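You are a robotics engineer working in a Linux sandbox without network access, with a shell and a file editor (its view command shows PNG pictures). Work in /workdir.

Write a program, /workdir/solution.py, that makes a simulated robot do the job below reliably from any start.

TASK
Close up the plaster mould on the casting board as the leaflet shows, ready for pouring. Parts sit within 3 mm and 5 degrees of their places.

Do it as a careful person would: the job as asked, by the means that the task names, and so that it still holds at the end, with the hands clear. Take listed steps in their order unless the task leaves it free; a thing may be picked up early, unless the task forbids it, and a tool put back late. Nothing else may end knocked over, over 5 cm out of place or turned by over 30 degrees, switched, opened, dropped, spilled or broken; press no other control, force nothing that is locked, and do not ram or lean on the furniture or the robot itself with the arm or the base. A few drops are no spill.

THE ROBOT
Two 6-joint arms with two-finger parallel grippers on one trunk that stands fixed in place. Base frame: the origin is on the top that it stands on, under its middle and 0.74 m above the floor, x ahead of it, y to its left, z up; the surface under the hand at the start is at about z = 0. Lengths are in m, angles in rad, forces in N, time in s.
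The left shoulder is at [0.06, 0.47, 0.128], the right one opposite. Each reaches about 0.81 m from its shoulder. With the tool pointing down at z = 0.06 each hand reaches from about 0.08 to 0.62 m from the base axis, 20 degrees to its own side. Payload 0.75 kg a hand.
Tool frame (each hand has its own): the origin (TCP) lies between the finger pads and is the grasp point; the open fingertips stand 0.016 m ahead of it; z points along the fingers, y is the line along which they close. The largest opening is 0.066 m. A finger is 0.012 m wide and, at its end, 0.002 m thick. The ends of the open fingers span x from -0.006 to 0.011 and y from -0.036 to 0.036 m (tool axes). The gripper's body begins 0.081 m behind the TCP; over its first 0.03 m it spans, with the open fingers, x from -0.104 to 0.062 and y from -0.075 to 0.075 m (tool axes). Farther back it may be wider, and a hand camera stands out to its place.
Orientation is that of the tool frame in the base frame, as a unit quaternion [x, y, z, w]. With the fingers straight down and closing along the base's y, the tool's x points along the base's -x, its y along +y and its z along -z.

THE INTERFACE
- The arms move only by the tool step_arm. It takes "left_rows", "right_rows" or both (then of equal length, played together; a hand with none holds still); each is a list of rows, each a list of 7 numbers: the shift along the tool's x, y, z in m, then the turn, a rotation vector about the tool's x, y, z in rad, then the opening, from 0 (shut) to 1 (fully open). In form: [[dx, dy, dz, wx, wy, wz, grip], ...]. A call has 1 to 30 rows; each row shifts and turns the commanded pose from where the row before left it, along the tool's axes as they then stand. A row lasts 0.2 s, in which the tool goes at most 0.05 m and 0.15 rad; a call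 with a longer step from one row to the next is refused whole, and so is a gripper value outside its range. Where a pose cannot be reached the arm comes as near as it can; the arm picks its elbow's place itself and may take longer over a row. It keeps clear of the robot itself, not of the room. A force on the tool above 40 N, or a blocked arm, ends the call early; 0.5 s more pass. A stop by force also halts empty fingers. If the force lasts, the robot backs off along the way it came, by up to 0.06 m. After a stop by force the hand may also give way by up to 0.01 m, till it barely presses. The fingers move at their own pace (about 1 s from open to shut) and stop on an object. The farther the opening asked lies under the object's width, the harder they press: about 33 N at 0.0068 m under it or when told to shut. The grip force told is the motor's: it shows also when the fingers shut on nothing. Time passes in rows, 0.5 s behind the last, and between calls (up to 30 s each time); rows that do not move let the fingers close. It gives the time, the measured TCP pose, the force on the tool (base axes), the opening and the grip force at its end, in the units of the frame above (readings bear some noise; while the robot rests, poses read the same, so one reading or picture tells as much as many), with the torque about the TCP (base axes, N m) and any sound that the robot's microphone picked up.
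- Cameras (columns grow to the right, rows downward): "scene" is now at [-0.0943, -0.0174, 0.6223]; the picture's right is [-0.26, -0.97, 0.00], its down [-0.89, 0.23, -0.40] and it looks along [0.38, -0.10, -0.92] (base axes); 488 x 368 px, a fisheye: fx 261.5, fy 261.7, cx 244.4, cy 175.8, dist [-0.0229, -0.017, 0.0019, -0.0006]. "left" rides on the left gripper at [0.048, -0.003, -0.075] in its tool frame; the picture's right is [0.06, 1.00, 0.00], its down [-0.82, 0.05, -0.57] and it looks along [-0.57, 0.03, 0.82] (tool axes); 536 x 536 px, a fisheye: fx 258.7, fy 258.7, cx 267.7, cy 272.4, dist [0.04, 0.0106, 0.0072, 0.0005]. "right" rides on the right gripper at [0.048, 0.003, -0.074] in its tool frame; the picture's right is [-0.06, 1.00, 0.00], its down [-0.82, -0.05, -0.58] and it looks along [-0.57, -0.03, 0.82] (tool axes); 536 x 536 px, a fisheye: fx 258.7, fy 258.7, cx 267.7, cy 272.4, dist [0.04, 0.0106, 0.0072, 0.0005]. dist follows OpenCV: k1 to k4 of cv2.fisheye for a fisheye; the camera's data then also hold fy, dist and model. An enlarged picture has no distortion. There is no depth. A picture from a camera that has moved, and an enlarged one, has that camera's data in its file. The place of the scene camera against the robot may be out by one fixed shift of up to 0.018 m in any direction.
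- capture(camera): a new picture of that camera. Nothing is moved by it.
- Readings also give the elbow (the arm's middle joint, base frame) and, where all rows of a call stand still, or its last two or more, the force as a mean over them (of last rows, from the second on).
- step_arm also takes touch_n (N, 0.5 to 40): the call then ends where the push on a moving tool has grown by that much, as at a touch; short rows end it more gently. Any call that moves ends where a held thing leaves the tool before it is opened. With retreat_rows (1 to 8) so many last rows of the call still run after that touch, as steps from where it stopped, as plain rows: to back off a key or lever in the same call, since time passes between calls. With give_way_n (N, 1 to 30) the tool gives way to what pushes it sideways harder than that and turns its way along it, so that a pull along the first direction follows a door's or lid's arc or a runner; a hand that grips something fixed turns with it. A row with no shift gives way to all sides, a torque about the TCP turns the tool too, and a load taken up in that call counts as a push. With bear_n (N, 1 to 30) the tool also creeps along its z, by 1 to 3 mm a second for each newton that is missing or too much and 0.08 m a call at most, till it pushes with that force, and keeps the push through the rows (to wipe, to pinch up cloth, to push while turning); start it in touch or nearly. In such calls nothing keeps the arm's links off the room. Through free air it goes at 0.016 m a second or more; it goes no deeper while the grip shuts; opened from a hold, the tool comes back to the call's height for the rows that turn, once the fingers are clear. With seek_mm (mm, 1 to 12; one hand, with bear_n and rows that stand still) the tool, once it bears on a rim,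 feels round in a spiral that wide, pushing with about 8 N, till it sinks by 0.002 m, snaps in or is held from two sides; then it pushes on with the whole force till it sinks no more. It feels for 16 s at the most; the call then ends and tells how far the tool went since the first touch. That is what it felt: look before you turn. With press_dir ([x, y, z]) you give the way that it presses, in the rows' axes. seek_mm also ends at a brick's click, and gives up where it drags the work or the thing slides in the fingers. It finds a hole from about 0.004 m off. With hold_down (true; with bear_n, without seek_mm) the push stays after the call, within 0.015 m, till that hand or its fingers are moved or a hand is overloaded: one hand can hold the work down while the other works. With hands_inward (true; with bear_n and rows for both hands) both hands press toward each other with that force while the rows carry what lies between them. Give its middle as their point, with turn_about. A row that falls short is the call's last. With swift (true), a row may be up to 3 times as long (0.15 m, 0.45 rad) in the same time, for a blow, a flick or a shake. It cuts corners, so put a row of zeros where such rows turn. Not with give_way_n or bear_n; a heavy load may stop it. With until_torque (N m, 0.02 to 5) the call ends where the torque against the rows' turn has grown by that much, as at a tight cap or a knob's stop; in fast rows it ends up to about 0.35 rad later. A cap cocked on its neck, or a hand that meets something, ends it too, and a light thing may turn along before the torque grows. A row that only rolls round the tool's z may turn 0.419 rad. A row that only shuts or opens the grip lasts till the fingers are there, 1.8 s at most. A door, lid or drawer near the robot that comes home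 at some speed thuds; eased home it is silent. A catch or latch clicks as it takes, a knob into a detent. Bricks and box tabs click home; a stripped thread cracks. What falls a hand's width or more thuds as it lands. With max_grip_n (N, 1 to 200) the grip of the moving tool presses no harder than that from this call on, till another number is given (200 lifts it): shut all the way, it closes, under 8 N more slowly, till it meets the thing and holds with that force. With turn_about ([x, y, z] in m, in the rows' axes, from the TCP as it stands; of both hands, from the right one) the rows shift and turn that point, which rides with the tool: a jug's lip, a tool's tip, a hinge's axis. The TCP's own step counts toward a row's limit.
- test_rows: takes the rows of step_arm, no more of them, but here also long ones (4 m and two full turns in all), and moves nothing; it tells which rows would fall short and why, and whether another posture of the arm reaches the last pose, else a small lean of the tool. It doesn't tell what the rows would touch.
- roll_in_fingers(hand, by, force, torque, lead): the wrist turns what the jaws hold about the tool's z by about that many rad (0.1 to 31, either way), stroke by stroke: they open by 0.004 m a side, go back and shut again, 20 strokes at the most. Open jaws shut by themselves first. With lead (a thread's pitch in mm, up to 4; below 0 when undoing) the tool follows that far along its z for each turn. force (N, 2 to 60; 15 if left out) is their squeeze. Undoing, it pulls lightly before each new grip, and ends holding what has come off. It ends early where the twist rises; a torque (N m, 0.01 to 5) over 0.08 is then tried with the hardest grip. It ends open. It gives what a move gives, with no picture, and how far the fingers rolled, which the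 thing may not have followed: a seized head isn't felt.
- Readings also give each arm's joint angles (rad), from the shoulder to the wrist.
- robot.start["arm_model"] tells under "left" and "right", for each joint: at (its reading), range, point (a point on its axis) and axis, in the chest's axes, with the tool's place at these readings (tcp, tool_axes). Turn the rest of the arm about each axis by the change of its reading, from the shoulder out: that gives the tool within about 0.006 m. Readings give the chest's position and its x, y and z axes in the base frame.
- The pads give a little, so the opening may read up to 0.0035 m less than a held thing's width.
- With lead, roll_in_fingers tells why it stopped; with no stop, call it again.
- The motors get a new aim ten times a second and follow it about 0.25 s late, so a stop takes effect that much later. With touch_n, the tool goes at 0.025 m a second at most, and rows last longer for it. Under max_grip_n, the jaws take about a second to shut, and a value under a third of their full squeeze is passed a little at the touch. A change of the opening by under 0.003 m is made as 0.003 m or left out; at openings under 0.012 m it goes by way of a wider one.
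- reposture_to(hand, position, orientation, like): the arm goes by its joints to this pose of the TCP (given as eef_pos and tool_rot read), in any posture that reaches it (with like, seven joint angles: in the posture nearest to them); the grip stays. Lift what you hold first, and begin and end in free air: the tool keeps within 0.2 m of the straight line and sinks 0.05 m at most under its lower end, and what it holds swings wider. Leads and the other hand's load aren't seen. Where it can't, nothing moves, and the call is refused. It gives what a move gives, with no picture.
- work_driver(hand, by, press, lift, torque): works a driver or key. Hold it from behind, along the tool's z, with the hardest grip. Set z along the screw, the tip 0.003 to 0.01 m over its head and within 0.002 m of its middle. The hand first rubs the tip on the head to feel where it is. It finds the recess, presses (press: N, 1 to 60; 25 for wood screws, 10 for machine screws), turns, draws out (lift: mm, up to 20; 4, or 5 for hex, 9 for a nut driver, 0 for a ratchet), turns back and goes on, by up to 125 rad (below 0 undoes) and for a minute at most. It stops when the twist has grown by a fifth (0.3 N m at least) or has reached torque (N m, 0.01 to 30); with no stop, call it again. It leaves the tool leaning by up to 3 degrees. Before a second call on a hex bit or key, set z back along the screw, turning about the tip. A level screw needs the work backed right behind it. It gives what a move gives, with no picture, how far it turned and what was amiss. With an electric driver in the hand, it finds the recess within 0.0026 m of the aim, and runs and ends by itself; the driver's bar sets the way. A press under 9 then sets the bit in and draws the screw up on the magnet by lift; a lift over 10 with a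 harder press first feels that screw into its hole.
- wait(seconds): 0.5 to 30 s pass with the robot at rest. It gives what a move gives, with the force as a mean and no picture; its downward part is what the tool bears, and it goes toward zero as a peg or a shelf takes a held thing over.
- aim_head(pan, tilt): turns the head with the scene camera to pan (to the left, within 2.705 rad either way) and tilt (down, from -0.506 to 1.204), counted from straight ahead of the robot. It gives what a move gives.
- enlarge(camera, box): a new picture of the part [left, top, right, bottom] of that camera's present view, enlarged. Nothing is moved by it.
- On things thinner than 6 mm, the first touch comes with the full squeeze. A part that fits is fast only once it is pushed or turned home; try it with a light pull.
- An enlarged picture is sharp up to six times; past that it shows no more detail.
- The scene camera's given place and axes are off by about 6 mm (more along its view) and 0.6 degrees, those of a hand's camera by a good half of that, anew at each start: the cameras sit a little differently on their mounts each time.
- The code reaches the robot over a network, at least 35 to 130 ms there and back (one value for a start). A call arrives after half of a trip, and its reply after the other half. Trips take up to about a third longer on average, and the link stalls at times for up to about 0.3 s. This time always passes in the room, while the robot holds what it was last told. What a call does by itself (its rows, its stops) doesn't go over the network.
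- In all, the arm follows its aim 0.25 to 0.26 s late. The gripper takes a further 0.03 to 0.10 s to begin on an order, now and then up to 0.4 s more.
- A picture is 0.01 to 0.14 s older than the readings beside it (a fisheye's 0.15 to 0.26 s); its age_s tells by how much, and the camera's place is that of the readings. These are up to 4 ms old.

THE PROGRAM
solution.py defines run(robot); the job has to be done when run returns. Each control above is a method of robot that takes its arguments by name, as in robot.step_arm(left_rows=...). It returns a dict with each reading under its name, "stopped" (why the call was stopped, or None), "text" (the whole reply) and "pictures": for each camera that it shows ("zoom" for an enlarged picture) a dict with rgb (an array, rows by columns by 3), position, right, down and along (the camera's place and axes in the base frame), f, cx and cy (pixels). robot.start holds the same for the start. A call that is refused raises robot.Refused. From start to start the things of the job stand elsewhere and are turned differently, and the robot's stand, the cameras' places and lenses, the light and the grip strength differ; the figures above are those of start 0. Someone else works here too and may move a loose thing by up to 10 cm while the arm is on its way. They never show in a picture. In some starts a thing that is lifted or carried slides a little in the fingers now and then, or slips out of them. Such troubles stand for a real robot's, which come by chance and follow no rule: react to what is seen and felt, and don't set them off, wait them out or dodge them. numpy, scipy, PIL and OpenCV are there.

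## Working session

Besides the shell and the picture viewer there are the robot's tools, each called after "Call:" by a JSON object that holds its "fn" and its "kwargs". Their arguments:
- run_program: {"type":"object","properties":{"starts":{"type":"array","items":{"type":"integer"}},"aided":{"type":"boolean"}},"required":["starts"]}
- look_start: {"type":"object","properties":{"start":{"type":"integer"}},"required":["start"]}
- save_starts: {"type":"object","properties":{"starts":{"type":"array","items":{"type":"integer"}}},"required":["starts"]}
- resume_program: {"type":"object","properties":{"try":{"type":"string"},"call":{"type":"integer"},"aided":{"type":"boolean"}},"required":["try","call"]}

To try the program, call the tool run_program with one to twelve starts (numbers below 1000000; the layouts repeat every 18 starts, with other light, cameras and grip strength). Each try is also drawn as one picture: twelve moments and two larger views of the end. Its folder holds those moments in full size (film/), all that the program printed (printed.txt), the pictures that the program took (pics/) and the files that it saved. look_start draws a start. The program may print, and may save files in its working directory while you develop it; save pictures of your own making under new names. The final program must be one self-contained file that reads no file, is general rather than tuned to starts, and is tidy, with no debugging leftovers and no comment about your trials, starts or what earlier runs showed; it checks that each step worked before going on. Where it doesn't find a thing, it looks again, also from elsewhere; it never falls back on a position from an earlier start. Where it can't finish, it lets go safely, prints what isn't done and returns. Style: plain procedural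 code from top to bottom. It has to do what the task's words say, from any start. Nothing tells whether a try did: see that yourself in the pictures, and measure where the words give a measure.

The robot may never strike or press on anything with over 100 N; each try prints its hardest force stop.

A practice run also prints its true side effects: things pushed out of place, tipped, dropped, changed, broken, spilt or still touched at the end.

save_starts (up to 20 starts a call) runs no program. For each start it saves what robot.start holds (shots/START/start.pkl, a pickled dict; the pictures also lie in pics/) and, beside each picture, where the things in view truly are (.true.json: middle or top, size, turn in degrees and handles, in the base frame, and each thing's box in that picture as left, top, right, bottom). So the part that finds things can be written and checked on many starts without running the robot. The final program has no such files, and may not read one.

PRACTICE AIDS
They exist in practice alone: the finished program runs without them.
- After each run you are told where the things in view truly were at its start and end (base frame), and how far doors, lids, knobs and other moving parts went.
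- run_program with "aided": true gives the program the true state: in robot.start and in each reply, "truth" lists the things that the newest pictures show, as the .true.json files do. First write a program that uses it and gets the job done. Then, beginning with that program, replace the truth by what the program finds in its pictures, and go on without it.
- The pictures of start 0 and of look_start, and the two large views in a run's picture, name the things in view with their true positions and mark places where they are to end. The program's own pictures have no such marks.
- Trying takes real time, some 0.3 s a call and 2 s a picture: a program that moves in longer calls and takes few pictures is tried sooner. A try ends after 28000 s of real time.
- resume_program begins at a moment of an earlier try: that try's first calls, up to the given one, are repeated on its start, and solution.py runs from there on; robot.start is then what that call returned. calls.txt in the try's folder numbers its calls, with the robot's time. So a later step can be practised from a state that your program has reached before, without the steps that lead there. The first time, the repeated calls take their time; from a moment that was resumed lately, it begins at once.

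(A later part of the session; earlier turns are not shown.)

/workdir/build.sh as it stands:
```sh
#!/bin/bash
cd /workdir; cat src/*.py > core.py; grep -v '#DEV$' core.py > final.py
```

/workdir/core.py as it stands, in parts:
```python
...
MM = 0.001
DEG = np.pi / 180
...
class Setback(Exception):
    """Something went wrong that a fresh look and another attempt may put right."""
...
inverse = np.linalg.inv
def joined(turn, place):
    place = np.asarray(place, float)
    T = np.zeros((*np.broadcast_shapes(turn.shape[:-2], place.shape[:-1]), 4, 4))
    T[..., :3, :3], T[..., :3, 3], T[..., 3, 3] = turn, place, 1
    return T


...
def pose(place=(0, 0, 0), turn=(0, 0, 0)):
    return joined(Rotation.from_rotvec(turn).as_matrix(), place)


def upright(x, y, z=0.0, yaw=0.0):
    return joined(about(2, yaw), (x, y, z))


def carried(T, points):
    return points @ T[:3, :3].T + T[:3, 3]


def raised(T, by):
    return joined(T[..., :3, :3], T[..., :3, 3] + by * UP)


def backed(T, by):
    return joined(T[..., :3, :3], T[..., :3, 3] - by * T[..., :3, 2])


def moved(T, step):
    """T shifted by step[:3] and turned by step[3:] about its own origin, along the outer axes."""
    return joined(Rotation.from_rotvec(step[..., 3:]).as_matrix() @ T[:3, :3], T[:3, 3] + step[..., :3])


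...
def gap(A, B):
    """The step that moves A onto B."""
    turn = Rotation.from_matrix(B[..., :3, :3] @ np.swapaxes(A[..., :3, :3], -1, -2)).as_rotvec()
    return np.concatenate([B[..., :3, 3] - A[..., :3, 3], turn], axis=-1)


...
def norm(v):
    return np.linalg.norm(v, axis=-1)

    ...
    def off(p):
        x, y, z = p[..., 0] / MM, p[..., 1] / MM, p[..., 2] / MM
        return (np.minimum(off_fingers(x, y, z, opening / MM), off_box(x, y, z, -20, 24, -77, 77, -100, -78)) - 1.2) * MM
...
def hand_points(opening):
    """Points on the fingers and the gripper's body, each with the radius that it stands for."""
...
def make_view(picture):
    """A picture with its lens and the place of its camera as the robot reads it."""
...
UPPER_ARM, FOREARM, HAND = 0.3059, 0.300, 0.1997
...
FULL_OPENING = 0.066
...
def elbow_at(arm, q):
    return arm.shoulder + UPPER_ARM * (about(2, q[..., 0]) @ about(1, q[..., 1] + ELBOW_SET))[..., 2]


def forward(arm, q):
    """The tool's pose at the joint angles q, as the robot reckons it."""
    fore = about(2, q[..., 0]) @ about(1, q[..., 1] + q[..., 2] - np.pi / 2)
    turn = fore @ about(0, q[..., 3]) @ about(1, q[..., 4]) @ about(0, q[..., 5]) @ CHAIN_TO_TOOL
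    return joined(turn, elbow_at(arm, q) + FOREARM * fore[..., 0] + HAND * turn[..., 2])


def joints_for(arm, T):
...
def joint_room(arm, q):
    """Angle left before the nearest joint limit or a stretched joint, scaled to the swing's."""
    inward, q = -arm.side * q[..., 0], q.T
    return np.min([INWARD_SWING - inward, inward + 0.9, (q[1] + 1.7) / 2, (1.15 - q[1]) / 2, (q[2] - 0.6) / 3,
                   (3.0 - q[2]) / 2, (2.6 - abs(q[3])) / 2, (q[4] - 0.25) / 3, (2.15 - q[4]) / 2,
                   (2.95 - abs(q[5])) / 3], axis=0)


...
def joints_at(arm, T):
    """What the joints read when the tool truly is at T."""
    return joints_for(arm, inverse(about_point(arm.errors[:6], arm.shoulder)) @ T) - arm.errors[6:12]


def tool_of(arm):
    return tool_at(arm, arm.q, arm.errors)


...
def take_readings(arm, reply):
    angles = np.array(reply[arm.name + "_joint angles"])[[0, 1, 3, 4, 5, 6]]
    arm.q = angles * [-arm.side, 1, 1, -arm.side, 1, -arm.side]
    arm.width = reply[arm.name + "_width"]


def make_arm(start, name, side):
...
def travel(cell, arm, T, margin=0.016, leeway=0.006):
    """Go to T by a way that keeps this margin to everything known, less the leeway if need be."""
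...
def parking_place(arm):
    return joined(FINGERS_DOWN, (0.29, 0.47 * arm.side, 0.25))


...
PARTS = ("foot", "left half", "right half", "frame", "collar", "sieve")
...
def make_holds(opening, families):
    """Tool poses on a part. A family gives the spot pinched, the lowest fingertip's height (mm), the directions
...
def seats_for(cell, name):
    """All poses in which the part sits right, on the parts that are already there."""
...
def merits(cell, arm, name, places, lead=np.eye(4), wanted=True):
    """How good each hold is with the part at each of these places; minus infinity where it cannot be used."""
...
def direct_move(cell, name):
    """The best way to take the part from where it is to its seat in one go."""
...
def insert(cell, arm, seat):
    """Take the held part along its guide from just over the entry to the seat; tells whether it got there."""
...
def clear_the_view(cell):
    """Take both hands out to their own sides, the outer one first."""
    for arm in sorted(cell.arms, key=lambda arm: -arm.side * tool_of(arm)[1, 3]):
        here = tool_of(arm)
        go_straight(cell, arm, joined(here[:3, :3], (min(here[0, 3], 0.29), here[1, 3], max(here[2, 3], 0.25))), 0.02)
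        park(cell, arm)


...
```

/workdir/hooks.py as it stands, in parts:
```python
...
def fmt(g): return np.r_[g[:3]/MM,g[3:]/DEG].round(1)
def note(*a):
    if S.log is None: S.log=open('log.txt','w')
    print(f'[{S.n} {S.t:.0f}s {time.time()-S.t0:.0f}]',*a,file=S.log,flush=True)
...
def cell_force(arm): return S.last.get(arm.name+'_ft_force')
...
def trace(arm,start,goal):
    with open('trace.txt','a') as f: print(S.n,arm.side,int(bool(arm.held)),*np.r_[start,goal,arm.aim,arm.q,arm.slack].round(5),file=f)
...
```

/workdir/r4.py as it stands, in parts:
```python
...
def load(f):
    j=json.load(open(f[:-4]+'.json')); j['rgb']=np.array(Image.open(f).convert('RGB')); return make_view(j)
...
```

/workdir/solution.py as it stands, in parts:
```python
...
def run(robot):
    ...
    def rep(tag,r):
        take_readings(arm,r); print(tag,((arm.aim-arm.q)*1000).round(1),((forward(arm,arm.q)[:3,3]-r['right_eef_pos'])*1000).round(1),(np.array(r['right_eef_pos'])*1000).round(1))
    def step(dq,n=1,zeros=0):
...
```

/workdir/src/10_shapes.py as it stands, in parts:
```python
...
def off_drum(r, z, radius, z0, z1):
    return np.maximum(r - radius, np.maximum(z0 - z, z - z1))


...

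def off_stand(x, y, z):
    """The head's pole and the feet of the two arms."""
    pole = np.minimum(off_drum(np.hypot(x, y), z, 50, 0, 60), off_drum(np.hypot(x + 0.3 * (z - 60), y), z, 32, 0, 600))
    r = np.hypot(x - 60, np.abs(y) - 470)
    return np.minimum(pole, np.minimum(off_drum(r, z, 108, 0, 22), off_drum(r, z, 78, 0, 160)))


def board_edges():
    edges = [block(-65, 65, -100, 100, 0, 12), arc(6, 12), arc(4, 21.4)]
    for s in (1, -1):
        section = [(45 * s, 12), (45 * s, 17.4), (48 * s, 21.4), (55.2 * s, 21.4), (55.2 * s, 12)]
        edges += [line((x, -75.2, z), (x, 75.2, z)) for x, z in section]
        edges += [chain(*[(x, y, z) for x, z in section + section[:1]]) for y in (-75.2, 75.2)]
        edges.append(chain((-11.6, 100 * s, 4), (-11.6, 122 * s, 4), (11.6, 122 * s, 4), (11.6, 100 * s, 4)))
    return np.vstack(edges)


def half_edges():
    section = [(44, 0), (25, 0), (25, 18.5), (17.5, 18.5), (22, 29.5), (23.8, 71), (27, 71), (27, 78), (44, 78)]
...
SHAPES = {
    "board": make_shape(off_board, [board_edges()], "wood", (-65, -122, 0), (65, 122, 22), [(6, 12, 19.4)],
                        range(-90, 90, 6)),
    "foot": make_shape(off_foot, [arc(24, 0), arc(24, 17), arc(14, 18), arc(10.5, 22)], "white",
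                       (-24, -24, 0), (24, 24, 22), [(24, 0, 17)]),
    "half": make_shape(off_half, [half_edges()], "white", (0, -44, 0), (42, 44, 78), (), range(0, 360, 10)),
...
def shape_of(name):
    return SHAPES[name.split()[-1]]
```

```bash
cd /workdir; cat > c7.py <<'E'
import numpy as np,glob
np.set_printoptions(precision=1,suppress=True,linewidth=220)
ALL=[]
for f in sorted(glob.glob('runs/01[4569]_*/trace.txt')):
    D=np.loadtxt(f)
    if D.ndim<2 or D.shape[1]!=33: continue
    for side in (1,-1):
        E=D[D[:,1]==side]
        st,goal,aim,q,sl=(E[:,3+6*i:9+6*i]*1000 for i in range(5))
        out=[]
        for j in range(6):
            v=[];last=None
            for i in range(1,len(E)):
                if np.abs(q[i]-st[i]).max()>60 or E[i,0]-E[i-1,0]>3: last=None; continue
                da,dq=aim[i,j]-aim[i-1,j],q[i,j]-st[i,j]
                if da*dq>0 and abs(dq)>=2 and abs(da)>=2:
                    cur=(np.sign(da),aim[i,j]-q[i,j])
                    if last and last[0]!=cur[0]: v.append((cur[1]-last[1])*cur[0]/2); ALL.append((j,v[-1],*q[i],E[i,2]))
                    last=cur
            out.append(f'{np.median(v):5.1f}±{np.std(v):3.1f}({len(v):3d})' if len(v)>2 else '      -       ')
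        print(f[5:15],side,*out)
A=np.array(ALL)
for j in (0,1,2):
    a=A[A[:,0]==j]; reach=306*np.sin(a[:,3]/1000+.197)+300*np.sin((a[:,3]+a[:,4])/1000)
    for lo in range(100,500,50):
        m=(reach>lo)&(reach<=lo+50)
        if m.sum()>3: print(j,lo,m.sum(),np.median(a[m,1]).round(1),a[m,1].std().round(1))
E
python3 c7.py
```

```text
014_start1 1   4.8±1.0( 81)  12.0±1.5( 44)   7.4±2.2( 14)   2.4±1.3( 56)   1.6±1.7( 18)   4.7±1.8( 45)
014_start1 -1       -              -              -              -              -              -       
014_start2 1   5.7±1.1( 46)  12.6±1.1( 45)   6.0±1.8( 11)   2.6±1.4( 59)   0.2±2.2( 26)   4.3±1.8( 43)
014_start2 -1       -              -              -              -              -              -       
014_start4 1   5.4±1.1( 69)  11.9±1.4( 57)   4.1±2.1(  7)   2.2±1.3( 61)   1.3±1.7( 40)   5.6±2.4( 28)
014_start4 -1       -              -              -              -              -              -       
015_start4 1   5.4±1.0( 12)  11.2±2.6( 27)   7.5±2.2( 12)   3.1±1.2( 21)   2.0±2.7( 20)   5.0±2.2( 26)
015_start4 -1   5.3±1.1( 13)   8.5±2.6( 22)   7.9±2.0( 10)   0.3±2.5( 15)   1.2±2.9(  7)   3.6±3.0( 18)
016_start1 1       -              -              -              -              -              -       
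016_start1 -1       -              -              -              -              -              -       
016_start2 1       -              -              -              -              -              -       
016_start2 -1       -              -              -              -              -              -       
019_start1 1   6.1±1.6( 96)   9.4±2.1(112)   6.8±2.1(103)   3.7±2.0(163)   1.7±2.1(110)   5.7±3.0(147)
019_start1 -1   4.1±1.4( 16)   9.1±2.4( 14)   6.7±1.0(  7)   2.3±2.7( 12)   0.2±1.8(  9)   3.5±3.6( 20)
019_start2 1   4.4±1.3( 16)  10.8±1.1( 10)   4.4±1.6(  4)   3.4±1.4(  6)   0.9±1.1(  5)   6.8±2.1(  6)
019_start2 -1   4.9±1.1( 41)  11.1±2.5( 55)   8.3±4.2( 20)   2.5±2.7( 61)   1.8±1.9( 29)   4.6±3.6( 62)
019_start3 1   4.4±1.4( 24)   6.8±1.6( 11)   5.0±2.3(  5)   2.0±1.5( 16)   0.3±1.9( 10)   5.1±2.8( 32)
019_start3 -1   4.2±1.5( 39)   9.5±2.7( 26)   8.5±2.0( 15)   2.1±2.7( 43)   1.1±2.2( 25)   3.8±2.3( 50)
0 150 4 3.1 2.9
0 200 24 4.4 1.9
0 250 14 5.0 1.5
0 300 134 5.5 1.6
0 400 22 5.0 1.0
0 450 229 5.2 1.1
1 150 5 6.0 1.6
1 200 30 6.3 2.0
1 250 17 9.2 1.4
1 300 153 9.4 1.7
1 350 10 10.7 1.8
1 400 24 11.3 1.8
1 450 174 12.3 1.4
2 200 9 6.3 2.3
2 250 6 8.0 1.6
2 300 112 7.0 2.1
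2 400 21 7.0 2.7
2 450 48 6.9 2.2
```

```bash
cd /workdir; cat > exp_j.py <<'E'
import sys; sys.path.insert(0,'/workdir')
from hooks import *
def run(robot):
    cell = SimpleNamespace(robot=robot, things={"stand": np.eye(4)}, seated=[], head_error=np.eye(4),
                           arms=[make_arm(robot.start, "left", 1), make_arm(robot.start, "right", -1)])
    clear_the_view(cell)
    arm=cell.arms[1]
    travel(cell,arm,forward(arm,np.array([ 1.2895,-0.1383,2.1591,0.4007,0.4751,-0.5781])))
    out=[]
    def rep(tag,r):
        take_readings(arm,r); T=joined(Rotation.from_quat(r['right_tool_rot']).as_matrix(),r['right_eef_pos'])
        out.append((tag,arm.aim,arm.q,joints_for(arm,T),T,forward(arm,arm.aim)))
    def step(tag,new):
        A=forward(arm,np.array([arm.aim,new])); arm.aim=new
        rep(tag,robot.step_arm(right_rows=[[*map(float,gap(np.eye(4),inverse(A[0])@A[1])),1.]]))
    for d in [1]*30+[-1]*30: step('j4',arm.aim+np.array([0,0,0,0,d,0])*1e-3)
    for d in [-1]*25+[1]*25: step('z',joints_for(arm,raised(forward(arm,arm.aim),d*.001)))
    for d in [.01]*10+[.1]*10: step('tiny',joints_for(arm,raised(forward(arm,arm.aim),d*.001)))
    pickle.dump(out,open('/workdir/tmp/j.pkl','wb'))
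E
cp exp_j.py solution.py
```

```text
(no output)
```

Call:
{"fn": "run_program", "kwargs": {"starts": [1], "aided": true}}

```text
start 1: the program ran to its end; ended at 122 s after 135 calls; force stops 0; side effects: none; picture: runs/023_start1/film.png
truly, at the start (base frame, m): plaster foot piece middle [0.05, 0.153, 0.011], turned -12.0 degrees; mould half middle [0.231, -0.241, 0.039], turned 61.0 degrees; mould half middle [0.18, 0.331, 0.039], turned 32.0 degrees; red keeper frame middle [0.045, -0.306, 0.007], turned 170.0 degrees; pouring collar middle [0.055, 0.339, 0.013], turned -64.0 degrees; green cup sieve middle [0.162, 0.162, 0.017], turned 33.0 degrees; plaster mould leaflet middle [0.382, 0.079, 0.133], turned -89.0 degrees; slip-cast beaker middle [0.52, 0.49, 0.048], turned -90.0 degrees
truly, at the end (base frame, m): plaster foot piece middle [0.05, 0.153, 0.011], turned -12.0 degrees; mould half middle [0.231, -0.241, 0.039], turned 61.0 degrees; mould half middle [0.18, 0.331, 0.039], turned 32.0 degrees; red keeper frame middle [0.045, -0.306, 0.007], turned 170.0 degrees; pouring collar middle [0.055, 0.339, 0.013], turned -64.0 degrees; green cup sieve middle [0.162, 0.162, 0.017], turned 33.0 degrees; plaster mould leaflet middle [0.382, 0.079, 0.133], turned -89.0 degrees; slip-cast beaker middle [0.52, 0.49, 0.048], turned -90.0 degrees
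```

```bash
cd /workdir; cat > c8.py <<'E'
from core import *
import pickle
out=pickle.load(open('tmp/j.pkl','rb')); q0=out[0][1]
f=lambda v:' '.join(f'{x:5.1f}' for x in v*1000)
for tag,aim,q,qi,T,A in out: print(tag,f(qi-q0),'|',f(gap(A,T)))
print(np.std([o[2]-o[3] for o in out],axis=0)*1000)
E
python3 c8.py
```

```text
j4   2.5   1.4  15.8 -47.0  -5.7  40.4 |   2.0  -5.3  -7.5 -23.2 -13.0  -9.6
j4   2.7   1.9  14.9 -47.5  -5.3  41.0 |   2.1  -5.0  -7.3 -22.4 -13.4  -9.9
j4   2.8   2.0  14.4 -47.9  -5.0  41.5 |   2.2  -4.7  -7.1 -21.6 -13.8 -10.2
j4   2.1   7.0   8.8 -37.7   3.8  30.3 |   1.3  -3.8  -7.5 -25.2  -9.0  -4.2
j4   2.2   7.2   8.2 -38.0   4.1  30.8 |   1.4  -3.6  -7.3 -24.4  -9.4  -4.6
j4   2.3   7.3   7.7 -38.4   4.5  31.2 |   1.5  -3.3  -7.1 -23.5  -9.9  -4.9
j4   2.4   6.8   9.3 -33.4   1.0  25.3 |   1.5  -3.0  -6.9 -19.5 -10.7  -3.9
j4   2.5   6.9   8.8 -33.8   1.3  25.8 |   1.6  -2.8  -6.7 -18.7 -11.2  -4.3
j4   2.8   6.8   8.9 -34.1   1.2  26.3 |   1.6  -2.7  -6.6 -17.9 -11.6  -4.6
j4   2.5   6.9   8.8 -33.8   1.3  25.8 |   1.8  -2.5  -6.5 -17.0 -12.0  -4.9
j4   2.5   6.9   8.8 -33.8   1.3  25.8 |   1.9  -2.4  -6.4 -16.2 -12.4  -5.3
j4   2.3   6.2   9.3 -33.8   1.7  25.7 |   2.0  -2.5  -6.2 -15.3 -12.9  -5.6
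j4   2.3   6.2   9.3 -33.8   1.7  25.7 |   2.1  -2.3  -6.1 -14.5 -13.3  -6.0
j4   2.6   7.0   6.3 -36.5  15.3  24.7 |   1.1  -3.3  -6.7 -23.9 -11.6   0.5
j4   2.4   7.1   6.4 -32.2  14.8  21.2 |   1.0  -3.0  -6.5 -21.8 -10.7   0.6
j4   2.4   7.1   6.4 -32.2  14.8  21.2 |   1.1  -2.8  -6.4 -20.9 -11.1   0.3
j4   2.4   6.9   6.2 -32.4  15.1  21.4 |   1.2  -2.7  -6.2 -20.1 -11.6  -0.1
j4   2.2   7.3   5.8 -32.2  15.2  21.0 |   1.5  -2.5  -6.1 -19.2 -12.0  -0.4
j4   2.8   6.6   7.6 -29.5  11.1  20.3 |   1.4  -2.1  -5.9 -15.3 -11.9  -2.1
j4   2.8   6.6   7.6 -29.5  11.1  20.3 |   1.5  -2.0  -5.8 -14.4 -12.3  -2.5
j4   2.7   6.5   8.2 -29.1  10.7  19.8 |   1.6  -2.0  -5.8 -13.6 -12.8  -2.8
j4   2.7   6.6   7.5 -35.9  20.4  19.3 |   1.3  -3.2  -6.7 -22.1 -15.6   3.6
j4   2.8   6.8   7.0 -36.3  20.7  19.7 |   1.4  -3.0  -6.5 -21.2 -16.0   3.3
j4   3.4   6.6   7.2 -38.4  20.0  24.8 |   1.5  -2.9  -6.4 -20.4 -15.5   0.2
j4   3.4   6.6   7.2 -38.4  20.0  24.8 |   1.6  -2.7  -6.3 -19.6 -15.9  -0.1
j4   3.4   6.6   7.2 -38.4  20.0  24.8 |   1.7  -2.6  -6.2 -18.7 -16.3  -0.4
j4   3.1   6.9   7.3 -37.8  19.8  23.9 |   1.9  -2.5  -6.2 -17.9 -16.8  -0.8
j4   3.1   6.9   7.3 -37.8  19.8  23.9 |   2.0  -2.3  -6.1 -17.1 -17.2  -1.1
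j4   3.4   7.0   7.6 -37.9  19.4  24.2 |   2.1  -2.2  -6.1 -16.2 -17.6  -1.5
j4   3.3   6.7   7.9 -37.8  19.4  24.0 |   2.2  -2.2  -6.0 -15.4 -18.0  -1.8
j4   3.3   6.8   8.1 -37.6  19.0  23.8 |   2.1  -2.3  -6.2 -16.2 -17.6  -1.5
j4   3.2   6.7   8.6 -37.2  18.7  23.3 |   1.9  -2.5  -6.4 -17.1 -17.2  -1.1
j4   3.2   6.7   8.6 -37.2  18.7  23.3 |   1.8  -2.7  -6.5 -17.9 -16.8  -0.8
j4   3.2   6.8   8.8 -37.0  18.4  23.0 |   1.7  -2.8  -6.7 -18.7 -16.3  -0.4
j4   3.2   6.8   8.8 -37.0  18.4  23.0 |   1.6  -2.9  -6.8 -19.6 -15.9  -0.1
j4   3.2   6.8   8.8 -37.0  18.4  23.0 |   1.5  -3.1  -6.9 -20.4 -15.5   0.2
j4   3.2   6.7   8.6 -37.2  18.7  23.3 |   1.4  -3.2  -6.9 -21.3 -15.1   0.6
j4   3.3   7.0   8.3 -37.4  18.7  23.5 |   1.3  -3.2  -7.0 -22.1 -14.6   0.9
j4   3.3   7.0   8.3 -37.4  18.7  23.5 |   1.2  -3.4  -7.1 -22.9 -14.2   1.3
j4   3.2   8.0   6.3 -39.6  24.4  24.7 |   0.9  -3.8  -7.5 -28.3 -13.0   3.4
j4   3.0   8.2   5.7 -39.6  24.8  24.5 |   0.9  -3.8  -7.5 -29.1 -12.5   3.8
j4   3.1   8.4   5.1 -39.9  25.2  25.0 |   0.8  -3.9  -7.5 -29.9 -12.1   4.1
j4   3.9   6.9   8.0 -40.3   9.3  30.5 |   1.7  -2.6  -6.5 -18.7 -14.6  -4.2
j4   2.3   7.6   7.0 -33.0  13.3  24.3 |   1.3  -2.8  -6.7 -20.9 -10.2  -2.4
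j4   2.3   7.4   6.8 -33.2  13.6  24.6 |   1.2  -3.0  -6.7 -21.8  -9.8  -2.1
j4   2.1   7.8   6.4 -33.0  13.8  24.2 |   1.2  -3.0  -6.8 -22.6  -9.4  -1.7
j4   3.7   7.3   6.9 -40.6  10.1  30.9 |   1.4  -2.9  -6.7 -22.1 -12.9  -2.8
j4   3.7   7.3   6.9 -40.6  10.1  30.9 |   1.3  -3.1  -6.8 -22.9 -12.5  -2.5
j4   2.5   7.8   6.7 -37.4  10.7  24.3 |   1.4  -3.2  -7.0 -23.8 -13.0   0.6
j4   1.6   8.1   6.1 -36.3  11.8  21.4 |   1.5  -3.3  -7.1 -25.0 -13.1   2.2
j4   1.6   8.0   5.9 -36.6  12.1  21.7 |   1.4  -3.5  -7.1 -25.9 -12.6   2.6
j4   3.7   7.6   6.5 -43.8   9.2  30.1 |   1.3  -3.5  -7.2 -26.3 -14.4   0.7
j4   3.8   7.7   6.0 -44.2   9.6  30.6 |   1.2  -3.5  -7.2 -27.1 -14.0   1.0
j4   2.6   8.6   5.7 -30.8   2.3  14.9 |   1.2  -2.1  -6.4 -19.0 -14.5   4.0
j4   3.1   8.5   5.9 -33.1   1.6  20.1 |   1.1  -2.3  -6.5 -19.8 -13.1   1.6
j4   2.9   8.8   5.4 -32.8   1.7  19.7 |   1.1  -2.3  -6.6 -20.7 -12.7   2.0
j4   2.9   8.8   5.4 -32.8   1.7  19.7 |   1.0  -2.4  -6.7 -21.5 -12.3   2.3
j4   2.9   8.8   5.4 -32.8   1.7  19.7 |   0.9  -2.6  -6.8 -22.4 -11.8   2.7
j4   2.0   8.9   5.0 -30.4   2.8  14.2 |   0.9  -2.7  -6.8 -23.2 -12.4   5.7
j4   2.1   9.1   4.4 -30.8   3.2  14.7 |   0.8  -2.7  -6.8 -24.0 -11.9   6.0
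z   2.2   9.3   4.1 -37.5   1.2  22.6 |   1.5  -2.6  -5.8 -24.0 -13.7   2.4
z   2.6   8.5   4.9 -47.6  -8.9  31.7 |   3.1  -1.8  -4.0 -17.7 -20.7  -3.1
z   2.6   8.5   4.9 -47.6  -8.9  31.7 |   3.1  -1.8  -3.0 -17.7 -20.7  -3.1
z   5.6  11.8   3.8 -52.3 -14.1  40.2 |   2.9  -0.7  -2.5 -16.4 -21.1  -6.3
z   3.4  13.7   5.5 -39.4 -18.3  28.6 |   3.1  -0.3  -2.1 -13.3 -17.9  -6.7
z   4.6  13.3   8.0 -42.1 -23.0  33.8 |   3.1  -0.4  -1.5 -12.0 -18.3  -9.8
z   3.0  16.7   6.7 -30.8 -24.0  17.3 |   3.1   0.4  -1.0 -10.6 -18.8  -4.0
z   3.2  17.8  10.2 -26.7 -26.4  13.4 |   2.7  -0.1  -1.4 -11.9 -17.5  -3.5
z   3.0  21.2  12.5 -23.9 -32.1  12.5 |   3.0   0.1  -2.0 -12.0 -16.6  -6.2
z   3.4  21.7  15.6 -21.2 -34.9   8.5 |   2.7  -0.3  -2.0 -12.4 -17.0  -4.9
z   3.5  22.1  15.4 -21.1 -35.2   8.4 |   2.7  -0.2  -1.1 -12.4 -17.0  -4.9
z   3.0  23.4  17.7 -18.0 -39.0   6.0 |   2.9  -0.3  -1.0 -12.0 -16.6  -6.2
z   4.3  25.6  21.0 -14.8 -44.0   1.9 |   2.4  -0.4  -1.6 -12.4 -17.0  -4.9
z   5.1  28.0  23.3 -17.3 -50.0   3.2 |   2.7  -0.3  -1.9 -12.4 -19.7  -5.8
z   4.3  29.4  24.8  -8.9 -51.5  -3.3 |   2.5  -0.3  -1.6 -12.0 -16.6  -6.2
z   3.5  31.8  25.5  -5.2 -54.1  -7.8 |   2.8  -0.1  -1.5 -12.0 -16.6  -6.2
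z   4.4  34.7  26.8  -2.7 -58.3 -10.0 |   2.6   0.2  -1.7 -12.0 -16.6  -6.2
z   4.2  35.6  29.7   2.7 -61.2 -18.5 |   2.4  -0.1  -1.7 -11.9 -17.5  -3.5
z   3.5  38.6  30.4   6.2 -62.4 -21.0 |   2.5  -0.1  -2.0 -13.8 -15.7  -4.4
z   4.1  39.0  30.9   5.1 -65.9 -18.8 |   2.7   0.2  -1.0 -12.0 -16.6  -6.2
z   4.1  43.2  32.3  10.2 -71.0 -24.4 |   2.8   0.6  -1.6 -12.0 -16.6  -6.2
z   4.9  43.3  36.3  14.2 -76.4 -31.2 |   2.5   0.3  -1.5 -10.6 -18.8  -4.0
z   5.8  45.1  37.0  17.3 -78.5 -36.5 |   2.1   0.5  -1.2 -10.6 -19.8  -1.4
z   5.7  48.9  38.5  20.7 -83.8 -37.8 |   2.4   0.8  -1.7 -10.6 -18.8  -4.0
z   5.3  51.6  37.5  23.7 -83.3 -40.7 |   2.4   1.1  -1.4 -11.9 -17.5  -3.5
z   4.8  52.1  39.7  23.3 -86.6 -44.7 |   2.8   0.8  -3.1 -11.9 -21.1  -1.8
z   4.3  52.3  39.7  25.4 -84.2 -48.0 |   2.6   0.5  -4.4 -13.7 -20.3  -0.0
z   4.9  52.2  39.3  17.4 -76.4 -42.3 |   2.0  -0.6  -6.2 -21.3 -19.9   3.2
z   5.3  51.6  39.5  11.9 -71.9 -35.1 |   1.7  -1.4  -7.6 -25.8 -18.1   2.3
z   5.6  52.2  40.0  22.6 -72.5 -42.1 |   0.9  -1.1  -8.7 -24.0 -13.7   2.4
z   3.7  51.6  41.1  36.3 -69.2 -54.5 |   0.3  -1.5  -9.8 -24.0  -8.3   4.3
z   3.7  51.4  40.9  36.0 -68.8 -54.1 |   0.3  -1.5 -10.7 -24.0  -8.3   4.3
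z   4.6  51.3  39.8  27.9 -62.6 -49.7 |  -0.2  -2.2 -12.1 -29.8  -9.8   8.3
z   4.9  51.1  39.3  20.6 -61.5 -41.8 |   0.1  -2.4 -13.1 -31.6 -10.6   6.5
z   4.1  49.4  39.8  23.1 -57.8 -46.8 |  -0.2  -3.0 -13.9 -33.0 -10.2   9.6
z   4.2  47.4  37.4  13.8 -51.6 -36.2 |  -0.1  -3.4 -14.1 -36.1  -9.8   8.3
z   3.6  45.3  35.0  11.2 -45.3 -33.0 |  -0.2  -3.6 -14.0 -37.4  -8.5   8.8
z   4.5  42.3  34.5   4.5 -45.5 -22.1 |  -0.0  -3.6 -13.8 -35.7  -8.4   4.3
z   3.0  41.0  34.6  11.3 -43.8 -31.5 |  -0.1  -3.7 -14.3 -34.3  -8.0   7.5
z   3.5  39.1  32.3   3.8 -37.2 -24.9 |  -0.3  -4.1 -14.5 -37.4  -8.5   8.8
z   2.0  37.3  31.7   7.6 -35.4 -27.4 |  -0.1  -4.1 -14.6 -35.7  -6.6   7.9
z   3.3  37.9  27.0  -3.0 -31.7 -15.1 |   0.1  -3.5 -14.8 -37.5  -7.5   6.1
z   3.3  34.0  27.9  -5.4 -29.0 -12.4 |  -0.1  -4.2 -14.9 -37.5  -7.5   6.1
z   3.2  31.5  26.6  -8.3 -25.3  -9.3 |  -0.1  -4.4 -14.8 -37.5  -7.5   6.1
z   3.8  30.7  21.3 -13.8 -19.9  -2.9 |  -0.1  -3.7 -14.2 -37.5  -7.5   6.1
z   3.6  30.7  19.8 -14.8 -18.5  -1.8 |  -0.0  -3.5 -14.8 -37.5  -7.5   6.1
z   2.2  25.5  19.9 -17.0 -13.3  -0.2 |   0.2  -4.4 -14.3 -37.5  -7.5   6.1
z   2.5  24.8  18.6 -19.7 -13.4   2.4 |   0.4  -4.1 -14.6 -36.1  -8.8   5.7
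z   2.3  22.4  17.4 -22.1 -10.0   5.0 |   0.4  -4.3 -14.6 -36.1  -8.8   5.7
z   3.4  22.6  14.6 -25.3  -7.9   9.2 |   0.2  -3.8 -14.9 -36.1  -8.8   5.7
tiny   3.7  22.1  14.1 -26.6  -7.8  12.0 |   0.2  -3.7 -14.6 -35.7  -8.4   4.3
tiny   3.6  22.8  12.7 -27.1  -7.0  12.6 |   0.3  -3.4 -14.4 -35.7  -8.4   4.3
tiny   3.5  22.9  11.3 -27.8  -5.9  13.3 |   0.4  -3.2 -14.1 -35.7  -8.4   4.3
tiny   4.3  22.3  11.9 -29.7  -7.9  15.1 |   0.4  -3.1 -14.0 -34.3  -9.7   3.9
tiny   3.4  21.5  12.0 -29.2  -7.0  14.1 |   0.6  -3.3 -13.8 -34.3  -9.7   3.9
tiny   3.5  21.5  11.3 -29.8  -6.3  14.9 |   0.6  -3.2 -13.6 -34.3  -9.7   3.9
tiny   3.6  21.3  10.4 -30.7  -5.3  16.0 |   0.6  -3.1 -13.3 -34.3  -9.7   3.9
tiny   3.0  20.4  11.4 -26.8  -7.6  11.9 |   0.7  -3.0 -13.0 -31.6  -9.7   3.8
tiny   2.7  20.5  10.6 -27.1  -6.8  12.1 |   0.8  -2.9 -12.8 -31.6  -9.7   3.8
tiny   2.8  20.4   9.9 -27.7  -6.1  12.9 |   0.8  -2.8 -12.6 -31.6  -9.7   3.8
tiny   3.4  20.9   8.6 -29.0  -5.5  14.6 |   0.7  -2.5 -12.5 -31.6  -9.7   3.8
tiny   3.9  20.1   9.5 -29.4  -5.8  15.4 |   0.5  -2.7 -12.6 -31.6  -9.7   3.8
tiny   3.6  19.9   9.0 -29.6  -5.0  15.4 |   0.6  -2.7 -12.5 -31.6  -9.7   3.8
tiny   3.7  19.8   8.3 -30.2  -4.3  16.1 |   0.6  -2.6 -12.4 -31.6  -9.7   3.8
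tiny   3.6  19.4   8.4 -30.3  -4.0  16.2 |   0.6  -2.7 -12.4 -31.6  -9.7   3.8
tiny   2.5  19.8   7.3 -31.8   1.2  17.3 |   0.7  -3.2 -12.8 -35.7  -8.4   4.3
tiny   3.3  19.0   7.6 -33.9  -0.5  19.4 |   0.7  -3.1 -12.6 -34.3  -9.7   3.9
tiny   1.9  19.2   7.0 -27.7   1.7  13.7 |   0.6  -3.1 -12.6 -34.3  -7.0   4.8
tiny   2.4  18.0   8.2 -29.3  -0.3  15.1 |   0.6  -3.2 -12.5 -33.0  -8.4   4.3
tiny   2.2  18.0   7.4 -29.6   0.5  15.3 |   0.7  -3.1 -12.4 -33.0  -8.4   4.3
[0.74534101 0.61159904 1.01435949 2.57399342 1.28023361 3.12921705]
```

```bash
cd /workdir; for d in runs/01[4569]_*; do echo "== $d takes: $(grep -c gripped $d/log.txt)"; grep -E "SETBACK|SOUND" $d/log.txt | cut -c1-140 | grep -v "out of reach" ; grep -B1 -E "chi [0-9]{4}" $d/log.txt | grep sight | cut -c1-110 | sed -E 's/ +/ /g'; done 2>/dev/null
```

```text
== runs/014_start10 takes: 0
== runs/014_start22 takes: 0
== runs/014_start4 takes: 0
== runs/015_start4 takes: 7
[249 316s 140] SETBACK the right half is not where it was
== runs/016_start1 takes: 0
[112 164s 79] SETBACK the foot is not to be seen
[120 164s 87] SETBACK the foot is not to be seen
[127 164s 93] SETBACK the foot is not to be seen
[134 164s 99] SETBACK the foot is not to be seen
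[141 164s 105] SETBACK the foot is not to be seen
[148 164s 111] SETBACK the foot is not to be seen
[156 164s 118] SETBACK the foot is not to be seen
[163 164s 124] SETBACK the foot is not to be seen
[171 164s 132] SETBACK the foot is not to be seen
== runs/016_start2 takes: 0
[103 163s 67] SETBACK the fingers met something on the way to the foot
[111 176s 72] SETBACK the fingers met something on the way to the foot
[119 190s 76] SETBACK the fingers met something on the way to the foot
[127 203s 81] SETBACK the fingers met something on the way to the foot
[136 217s 86] SETBACK the fingers met something on the way to the foot
[143 230s 91] SETBACK the fingers met something on the way to the foot
[150 244s 95] SETBACK the fingers met something on the way to the foot
[157 256s 99] SETBACK the fingers met something on the way to the foot
[164 269s 104] SETBACK the fingers met something on the way to the foot
== runs/019_start1 takes: 38
[378 476s 181] SETBACK the fingers shut beside the frame
[456 576s 228] sight 63 ['frame'] 0.97 566 [-0.1 0.1 -2.8 2.5 0. -0.2] col 0.98
== runs/019_start2 takes: 6
[432 492s 202] sight 73 ['frame'] 0.95 550 [ 0.2 -0.5 -5.2 -4.8 -0. -0.2] col 0.98
[481 532s 230] sight 83 ['frame'] 0.97 572 [ 0.1 -0.1 -2.7 -2.5 -0.1 -0.1] col 0.98
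== runs/019_start3 takes: 7
[150 209s 87] SETBACK the foot does not sit right
[352 430s 168] SETBACK the right arm was stopped: stopped in row 9 (right hand): the held thing left the tool; the commanded pose is now the
[237 301s 120] sight 40 ['left half'] 0.96 136 [ 3.1 0.1 0.2 0.1 0.1 -2.4] col 0.67
[475 557s 230] sight 74 ['frame'] 0.96 550 [-0.6 -0.4 -4.1 -3.7 0.2 0.6] col 0.97
```

```bash
cd /workdir; cp -r src src_c3; python3 - <<'E'
import re
p='src/10_shapes.py'; s=open(p).read()
a=s.index('def off_stand'); b=s.index('def board_edges')
s=s[:a]+'''def off_stand(x, y, z):
    """The head's pole and the feet of the two arms."""
    pole = np.minimum(off_drum(np.hypot(x, y), z, 50, 0, 60), off_drum(np.hypot(x + 0.3 * (z - 60), y), z, 32, 0, 600))
    x, y = np.abs(x - 60), np.abs(np.abs(y) - 470)
    plate = off_drum(np.maximum(np.maximum(x, y), 0.707 * (x + y)), z, 102, 0, 20)
    return np.minimum(np.minimum(pole, plate), off_drum(np.hypot(x, y), z, 66, 0, 165))


def off_keep_out(x, y, z):
    """The space round the feet of the arms that the robot refuses to enter."""
    x, y = x - 60, 470 - np.abs(y)
    return off_drum(np.hypot(np.maximum(x + 0.05 * y - 56, 0), np.maximum(y + 0.19 * x - 54, 0)), z, 51, -99, 92)


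'''+s[b:]
s=s.replace("    return np.vstack(edges)\n\n\ndef half_edges","    return np.vstack(edges) * [0.994, 0.994, 1, 1, 1, 1]\n\n\ndef half_edges")
open(p,'w').write(s)
E
cat > src/40_move.py <<'E'


# ---------------------------------------------------------------- moving an arm

JITTER = np.array([1.4, 2, 2.5, 4, 4, 5]) * 1e-3    # joint errors too small to be worth turning back for


def play(arm, q):
    """How far each joint's aim must lead before friction lets the joint follow."""
    reach = norm((backed(forward(arm, q), HAND)[:3, 3] - arm.shoulder)[:2])
    return np.array([5, 2 + 22 * reach, 7, 2.5, 1, 4.5]) * 1e-3


def take_readings(arm, reply):
    turn = Rotation.from_quat(reply[arm.name + "_tool_rot"]).as_matrix()
    arm.q, arm.width = joints_for(arm, joined(turn, reply[arm.name + "_eef_pos"])), reply[arm.name + "_width"]


def make_arm(start, name, side):
    shoulder = np.add(start["arm_model"][name]["point"][1], start["chest position"])
    arm = SimpleNamespace(name=name, side=side, shoulder=shoulder, errors=np.zeros(18),
                          sag=np.zeros(6), slack=np.zeros(6), held=None, grip=None, table=None,
                          measured=False, parked=False)
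    take_readings(arm, start)
    arm.aim, arm.opening = arm.q, min(arm.width, FULL_OPENING)
    arm.mount = inverse(forward(arm, arm.q)) @ make_view(start["pictures"][name]).read
    return arm


def send(cell, arm, aims):
    """Lead the arm's aim through these joint angles, one row each."""
    poses = forward(arm, np.array([arm.aim, *aims]))
    rows = [[*map(float, row), arm.opening / FULL_OPENING] for row in gap(np.eye(4), inverse(poses[:-1]) @ poses[1:])]
    arm.parked = False
    for first in range(0, len(rows), 30):
        reply = cell.robot.step_arm(**{arm.name + "_rows": rows[first:first + 30]})
        arm.aim = aims[:first + 30][-1]
        take_readings(arm, reply)
        if arm.held:
            cell.things[arm.held] = tool_of(arm) @ arm.grip
        if reply["stopped"] or "out of reach" in reply["text"]:
            arm.aim, arm.sag, arm.slack = arm.q, np.zeros(6), np.zeros(6)
            note("HALT", reply["stopped"], [l for l in reply["text"].split("\n") if "reach" in l or "stopped" in l])  #DEV
            raise Setback(f"the {arm.name} arm was stopped: {reply['stopped'] or 'out of reach'}")


def follow(cell, arm, poses):
    """Send the tool through these true poses in free air, and learn from where it ends."""
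    aims, start, last = [], arm.q, arm.q
    for q in joints_at(arm, poses):
        moving = np.abs(q - last) > JITTER
        arm.slack, last = np.where(moving, np.sign(q - last) * play(arm, q), arm.slack), np.where(moving, q, last)
        aims.append(q + arm.sag + arm.slack)
    send(cell, arm, aims)
    trace(arm, start, q)  #DEV
    arm.sag = arm.sag + (q - arm.q) * (0.9 if np.abs(arm.q - start).max() > 0.08 else 0.6)


def go_straight(cell, arm, T, stride=0.012):
    step = gap(tool_of(arm), T)
    n = 1 + int(max(norm(step[:3]) / stride, norm(step[3:]) / 0.07))
    follow(cell, arm, moved(tool_of(arm), np.outer(np.arange(1, n + 1) / n, step)))


def nudge(cell, arm, shift, trend):
    """Shift the tool a little, as part of a move by trend.

    The arm follows shifts finely and turns coarsely, so the aim turns only when a big joint has to turn back."""
    change, later = (joints_at(arm, pose(by) @ tool_of(arm)) - arm.q for by in (shift, trend))
    big, start = np.arange(6) < 3, arm.q
    turning = big & (change * arm.slack <= 0) & (change * later > 0) & (np.abs(later) > JITTER)
    slack = np.where(turning, np.sign(change) * play(arm, arm.q), arm.slack)
    aim = arm.aim + slack - arm.slack
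    wrist = backed(forward(arm, aim + change * big * (change * slack > 0)), HAND)[:3, 3]
    arm.slack = slack
    send(cell, arm, [joints_for(arm, backed(joined(forward(arm, aim)[:3, :3], wrist), -HAND))])
    trace(arm, start, start + change)  #DEV
    return turning.any()


def ease(cell, arm, first, last, stride, steer=True):
    """Take the held part, or else the tool, along a line in short steps till it is at the end or is held back.

    Unless steered it is left to whatever guides it. Gives how far short of the end it is."""
    def here():
        return tool_of(arm) @ arm.grip if arm.held else tool_of(arm)
    if steer and norm(gap(here(), first)[3:]) > 0.7 * DEG:
        go_straight(cell, arm, first @ inverse(here()) @ tool_of(arm))
    way, lag = gap(first, last)[:3] / norm(gap(first, last)[:3]), 0
    for _ in range(40):
        before = gap(here(), last)[:3]
        if before @ way < 0.4 * MM or lag > 4.5 * MM:
            break
        aside, ahead = (before - (before @ way) * way) * steer, np.clip(before @ way, 0.8 * MM, stride)
        turned = nudge(cell, arm, ahead * way + 0.7 * aside, (before @ way) * way + aside)
        done = (before - gap(here(), last)[:3]) @ way
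        lag = lag / 2 if done > 0.7 * ahead else lag + (ahead - done) * (0.5 if turned else 1)
        if lag < MM and steer:
            arm.sag = arm.aim - arm.q - arm.slack
        note("ease", int(steer), int(turned), fmt(gap(last, here())), round(lag * 1000, 1), cell_force(arm))  #DEV
    return gap(here(), last)[:3] @ way


def relax(cell, arm):
    """Stop pushing: aim at where the tool is."""
    arm.slack = np.zeros(6)
    send(cell, arm, [arm.q + arm.sag])


def set_opening(cell, arm, opening):
    if opening != arm.opening:
        arm.opening = opening
        send(cell, arm, [arm.aim] * 2)


# ---------------------------------------------------------------- keeping clear

def clearances(cell, arm, poses, opening, spare=(), grip=None):
    """Room round the hand, the forearm and a held part at each tool pose: to firm things, to all others."""
    def placed(balls, poses):
        return balls[:, :3] @ poses[:, :3, :3].transpose(0, 2, 1) + poses[:, None, :3, 3]
    balls, q = hand_points(opening), joints_at(arm, poses)
    loose = (off_keep_out(*np.moveaxis(placed(balls, forward(arm, q)), -1, 0) / MM) * MM - balls[:, 3]).min(axis=1)
    balls[:, 3] += 0.05 * (0.016 - balls[:, 2])
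    if grip is not None:
        load = carried(grip, shape_of(arm.held).skin[:150])
        balls = np.vstack([balls, np.c_[load, np.full(len(load), MM)]])
    wrists = backed(poses, HAND)[:, None, :3, 3]
    forearms = wrists + (elbow_at(arm, q)[:, None] - wrists) * np.linspace(0.1, 0.6, 5)[:, None]
    points, radii = np.hstack([placed(balls, poses), forearms]), np.r_[balls[:, 3], [0.045] * 5]
    firm = (points[..., 2] - radii).min(axis=1)
    for name, T in cell.things.items():
        if name in spare or name == arm.held:
            continue
        shape = shape_of(name)
        near = norm(points - carried(T, shape.middle)) < shape.radius + radii + 0.05
        room = np.full(near.shape, 0.1)
        room[near] = shape.off(carried(inverse(T), points[near])) - np.broadcast_to(radii, near.shape)[near]
        if name == "board" or name in cell.seated:
            firm = np.minimum(firm, room.min(axis=1))
        else:
            loose = np.minimum(loose, room.min(axis=1))
    return firm, loose


E
sed -n '/^def station/,$p' src_c3/40_move.py >> src/40_move.py
cat > p1.py <<'E'
from hooks import *
import json,glob,sys,time
core.note=lambda *a:None
def make_cell(s,rng):
    st=pickle.load(open(f'shots/{s}/start.pkl','rb'))
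    cell=SimpleNamespace(robot=None,things={"stand":np.eye(4),"board":upright(.14,0)},seated=[],mishaps=[],arms=[make_arm(st,"left",1),make_arm(st,"right",-1)])
    for a in cell.arms:
        a.errors=rng.normal(size=18)*np.r_[[3*MM]*2,MM,[.1*DEG]*3,[.3*DEG]*3,[2*DEG]*3,[0]*6]; a.q=joints_at(a,parking_place(a))
    cell.things['leaflet']=upright(.42,0,0,0)@pose((-.091,0,0))
    hs=[]
    for t in json.load(open(f'shots/{s}/pics/000_scene.true.json'))['things']:
        k=[k for k in SHAPES if k in t['name'].split()][0]
        T=upright(*t['centre'][:2],0,t['yaw']*DEG)@pose((-SHAPES[k].middle[0],0,0))
        if k=='leaflet': T=upright(*t['centre'][:2],0,(t['yaw']+90)*DEG)@pose((-.091,0,0))
        if k=='half': hs.append(T)
        else: cell.things[k]=T
    cell.things.update(zip(('left half','right half'),sorted(hs,key=lambda T:-T[1,3])))
    return cell
if __name__=='__main__':
    rng=np.random.default_rng(0)
    for k in range(12):
        cell=make_cell(1,rng)
        for n in PARTS[:4]: cell.things[n]=seats_for(cell,n)[0]; cell.seated.append(n)
        m=direct_move(cell,'collar'); here=merits(cell,cell.arms[0],'collar',cell.things['collar'][None])
        print(round(m.merit,2),np.isfinite(here).sum(),here.max().round(2),fmt(gap(pose(turn=(np.pi,0,0)),m.hold)))
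E
./build.sh; python3 p1.py
```

```text
-inf 0 -inf [ -5.6   0.   26.2 -78.9   0.  161.8]
-inf 0 -inf [ -5.6   0.   26.2 -78.9   0.  161.8]
-inf 0 -inf [ -5.6   0.   26.2 -78.9   0.  161.8]
-inf 0 -inf [ -5.6   0.   26.2 -78.9   0.  161.8]
-inf 0 -inf [ -5.6   0.   26.2 -78.9   0.  161.8]
-inf 0 -inf [ -5.6   0.   26.2 -78.9   0.  161.8]
-inf 0 -inf [ -5.6   0.   26.2 -78.9   0.  161.8]
-inf 0 -inf [ -5.6   0.   26.2 -78.9   0.  161.8]
-inf 0 -inf [ -5.6   0.   26.2 -78.9   0.  161.8]
-inf 0 -inf [ -5.6   0.   26.2 -78.9   0.  161.8]
-inf 0 -inf [ -5.6   0.   26.2 -78.9   0.  161.8]
-inf 0 -inf [ -5.6   0.   26.2 -78.9   0.  161.8]
```

```bash
cd /workdir; cat > p2.py <<'E'
from p1 import *
rng=np.random.default_rng(0)
cell=make_cell(1,rng); arm=cell.arms[0]; arm.errors*=0
for n in PARTS[:4]: cell.things[n]=seats_for(cell,n)[0]; cell.seated.append(n)
cell.things['collar']=upright(.055,.339)
H=range(0,360,5); L=range(-70,71,5)
h=make_holds(66,[((0,0,10),H,L,0)]); lab=np.array([(a,b) for a in H for b in L])
at=cell.things['collar']@h.poses
for b in (0,.027,.055):
    T=backed(at,b); q=joints_at(arm,T); room=joint_room(arm,q); firm,loose=clearances(cell,arm,T,.066,['collar'])
    if b==0: R,F,Lo,Q=room,firm,loose,q
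    else: R,F,Lo=np.minimum(R,room),np.minimum(F,firm),np.minimum(Lo,loose)
sc=np.minimum(np.minimum(R/.035,Lo/.004),F/.002)
for i in np.argsort(-sc)[:25]: print(lab[i],R[i].round(3),(Lo[i]*1000).round(1),(F[i]*1000).round(1),Q[i].round(2))
E
python3 p2.py
```

```text
[300  40] 0.02 4.2 10.2 [-1.32  0.08  2.45 -0.18  1.3  -0.16]
[305  40] 0.065 2.1 10.2 [-1.28  0.07  2.46 -0.21  1.29 -0.19]
[305  35] 0.046 2.0 10.3 [-1.3  -0.    2.5  -0.2   1.24 -0.21]
[305  30] 0.024 1.9 10.3 [-1.32 -0.08  2.54 -0.19  1.18 -0.24]
[125 -30] 0.017 1.9 10.3 [-1.33 -0.1   2.55 -0.19  1.19  2.89]
[125 -35] 0.009 2.0 10.3 [-1.3  -0.02  2.51 -0.2   1.24  2.92]
[300  35] 0.004 4.2 10.3 [-1.34  0.01  2.49 -0.17  1.24 -0.18]
[130 -35] 0.018 0.2 10.3 [-1.26 -0.03  2.52 -0.23  1.24  2.9 ]
[310  35] 0.088 0.2 10.3 [-1.25 -0.01  2.51 -0.23  1.23 -0.24]
[310  40] 0.11 0.1 10.2 [-1.23  0.06  2.47 -0.24  1.28 -0.21]
[130 -40] 0.009 0.1 10.2 [-1.24  0.04  2.48 -0.24  1.29  2.92]
[130 -45] 0.0 0.1 10.2 [-1.22  0.11  2.45 -0.25  1.34  2.95]
[125 -40] 0.0 2.1 10.2 [-1.28  0.05  2.47 -0.21  1.3   2.95]
[120 -35] -0.001 4.2 10.3 [-1.34 -0.01  2.5  -0.18  1.25  2.95]
[130 -50] -0.007 0.1 10.2 [-1.2   0.19  2.41 -0.26  1.39  2.97]
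[125 -45] -0.007 2.0 10.2 [-1.27  0.12  2.43 -0.22  1.35  2.97]
[120 -40] -0.008 4.2 10.2 [-1.33  0.06  2.46 -0.18  1.31  2.97]
[130 -55] -0.013 0.1 10.1 [-1.19  0.26  2.37 -0.26  1.45  2.99]
[125 -50] -0.013 2.0 10.2 [-1.25  0.2   2.39 -0.23  1.41  2.99]
[120 -45] -0.014 4.2 10.2 [-1.31  0.13  2.42 -0.19  1.36  2.99]
[310  30] 0.062 -1.7 10.3 [-1.28 -0.09  2.55 -0.22  1.17 -0.27]
[130 -30] 0.03 -1.7 10.3 [-1.29 -0.11  2.56 -0.22  1.18  2.86]
[300  30] -0.015 3.8 10.3 [-1.36 -0.07  2.53 -0.17  1.19 -0.21]
[135 -60] -0.014 -2.0 1.1 [-1.13  0.32  2.36 -0.3   1.49  2.99]
[315  35] 0.13 -2.0 10.3 [-1.21 -0.02  2.53 -0.26  1.22 -0.27]
```

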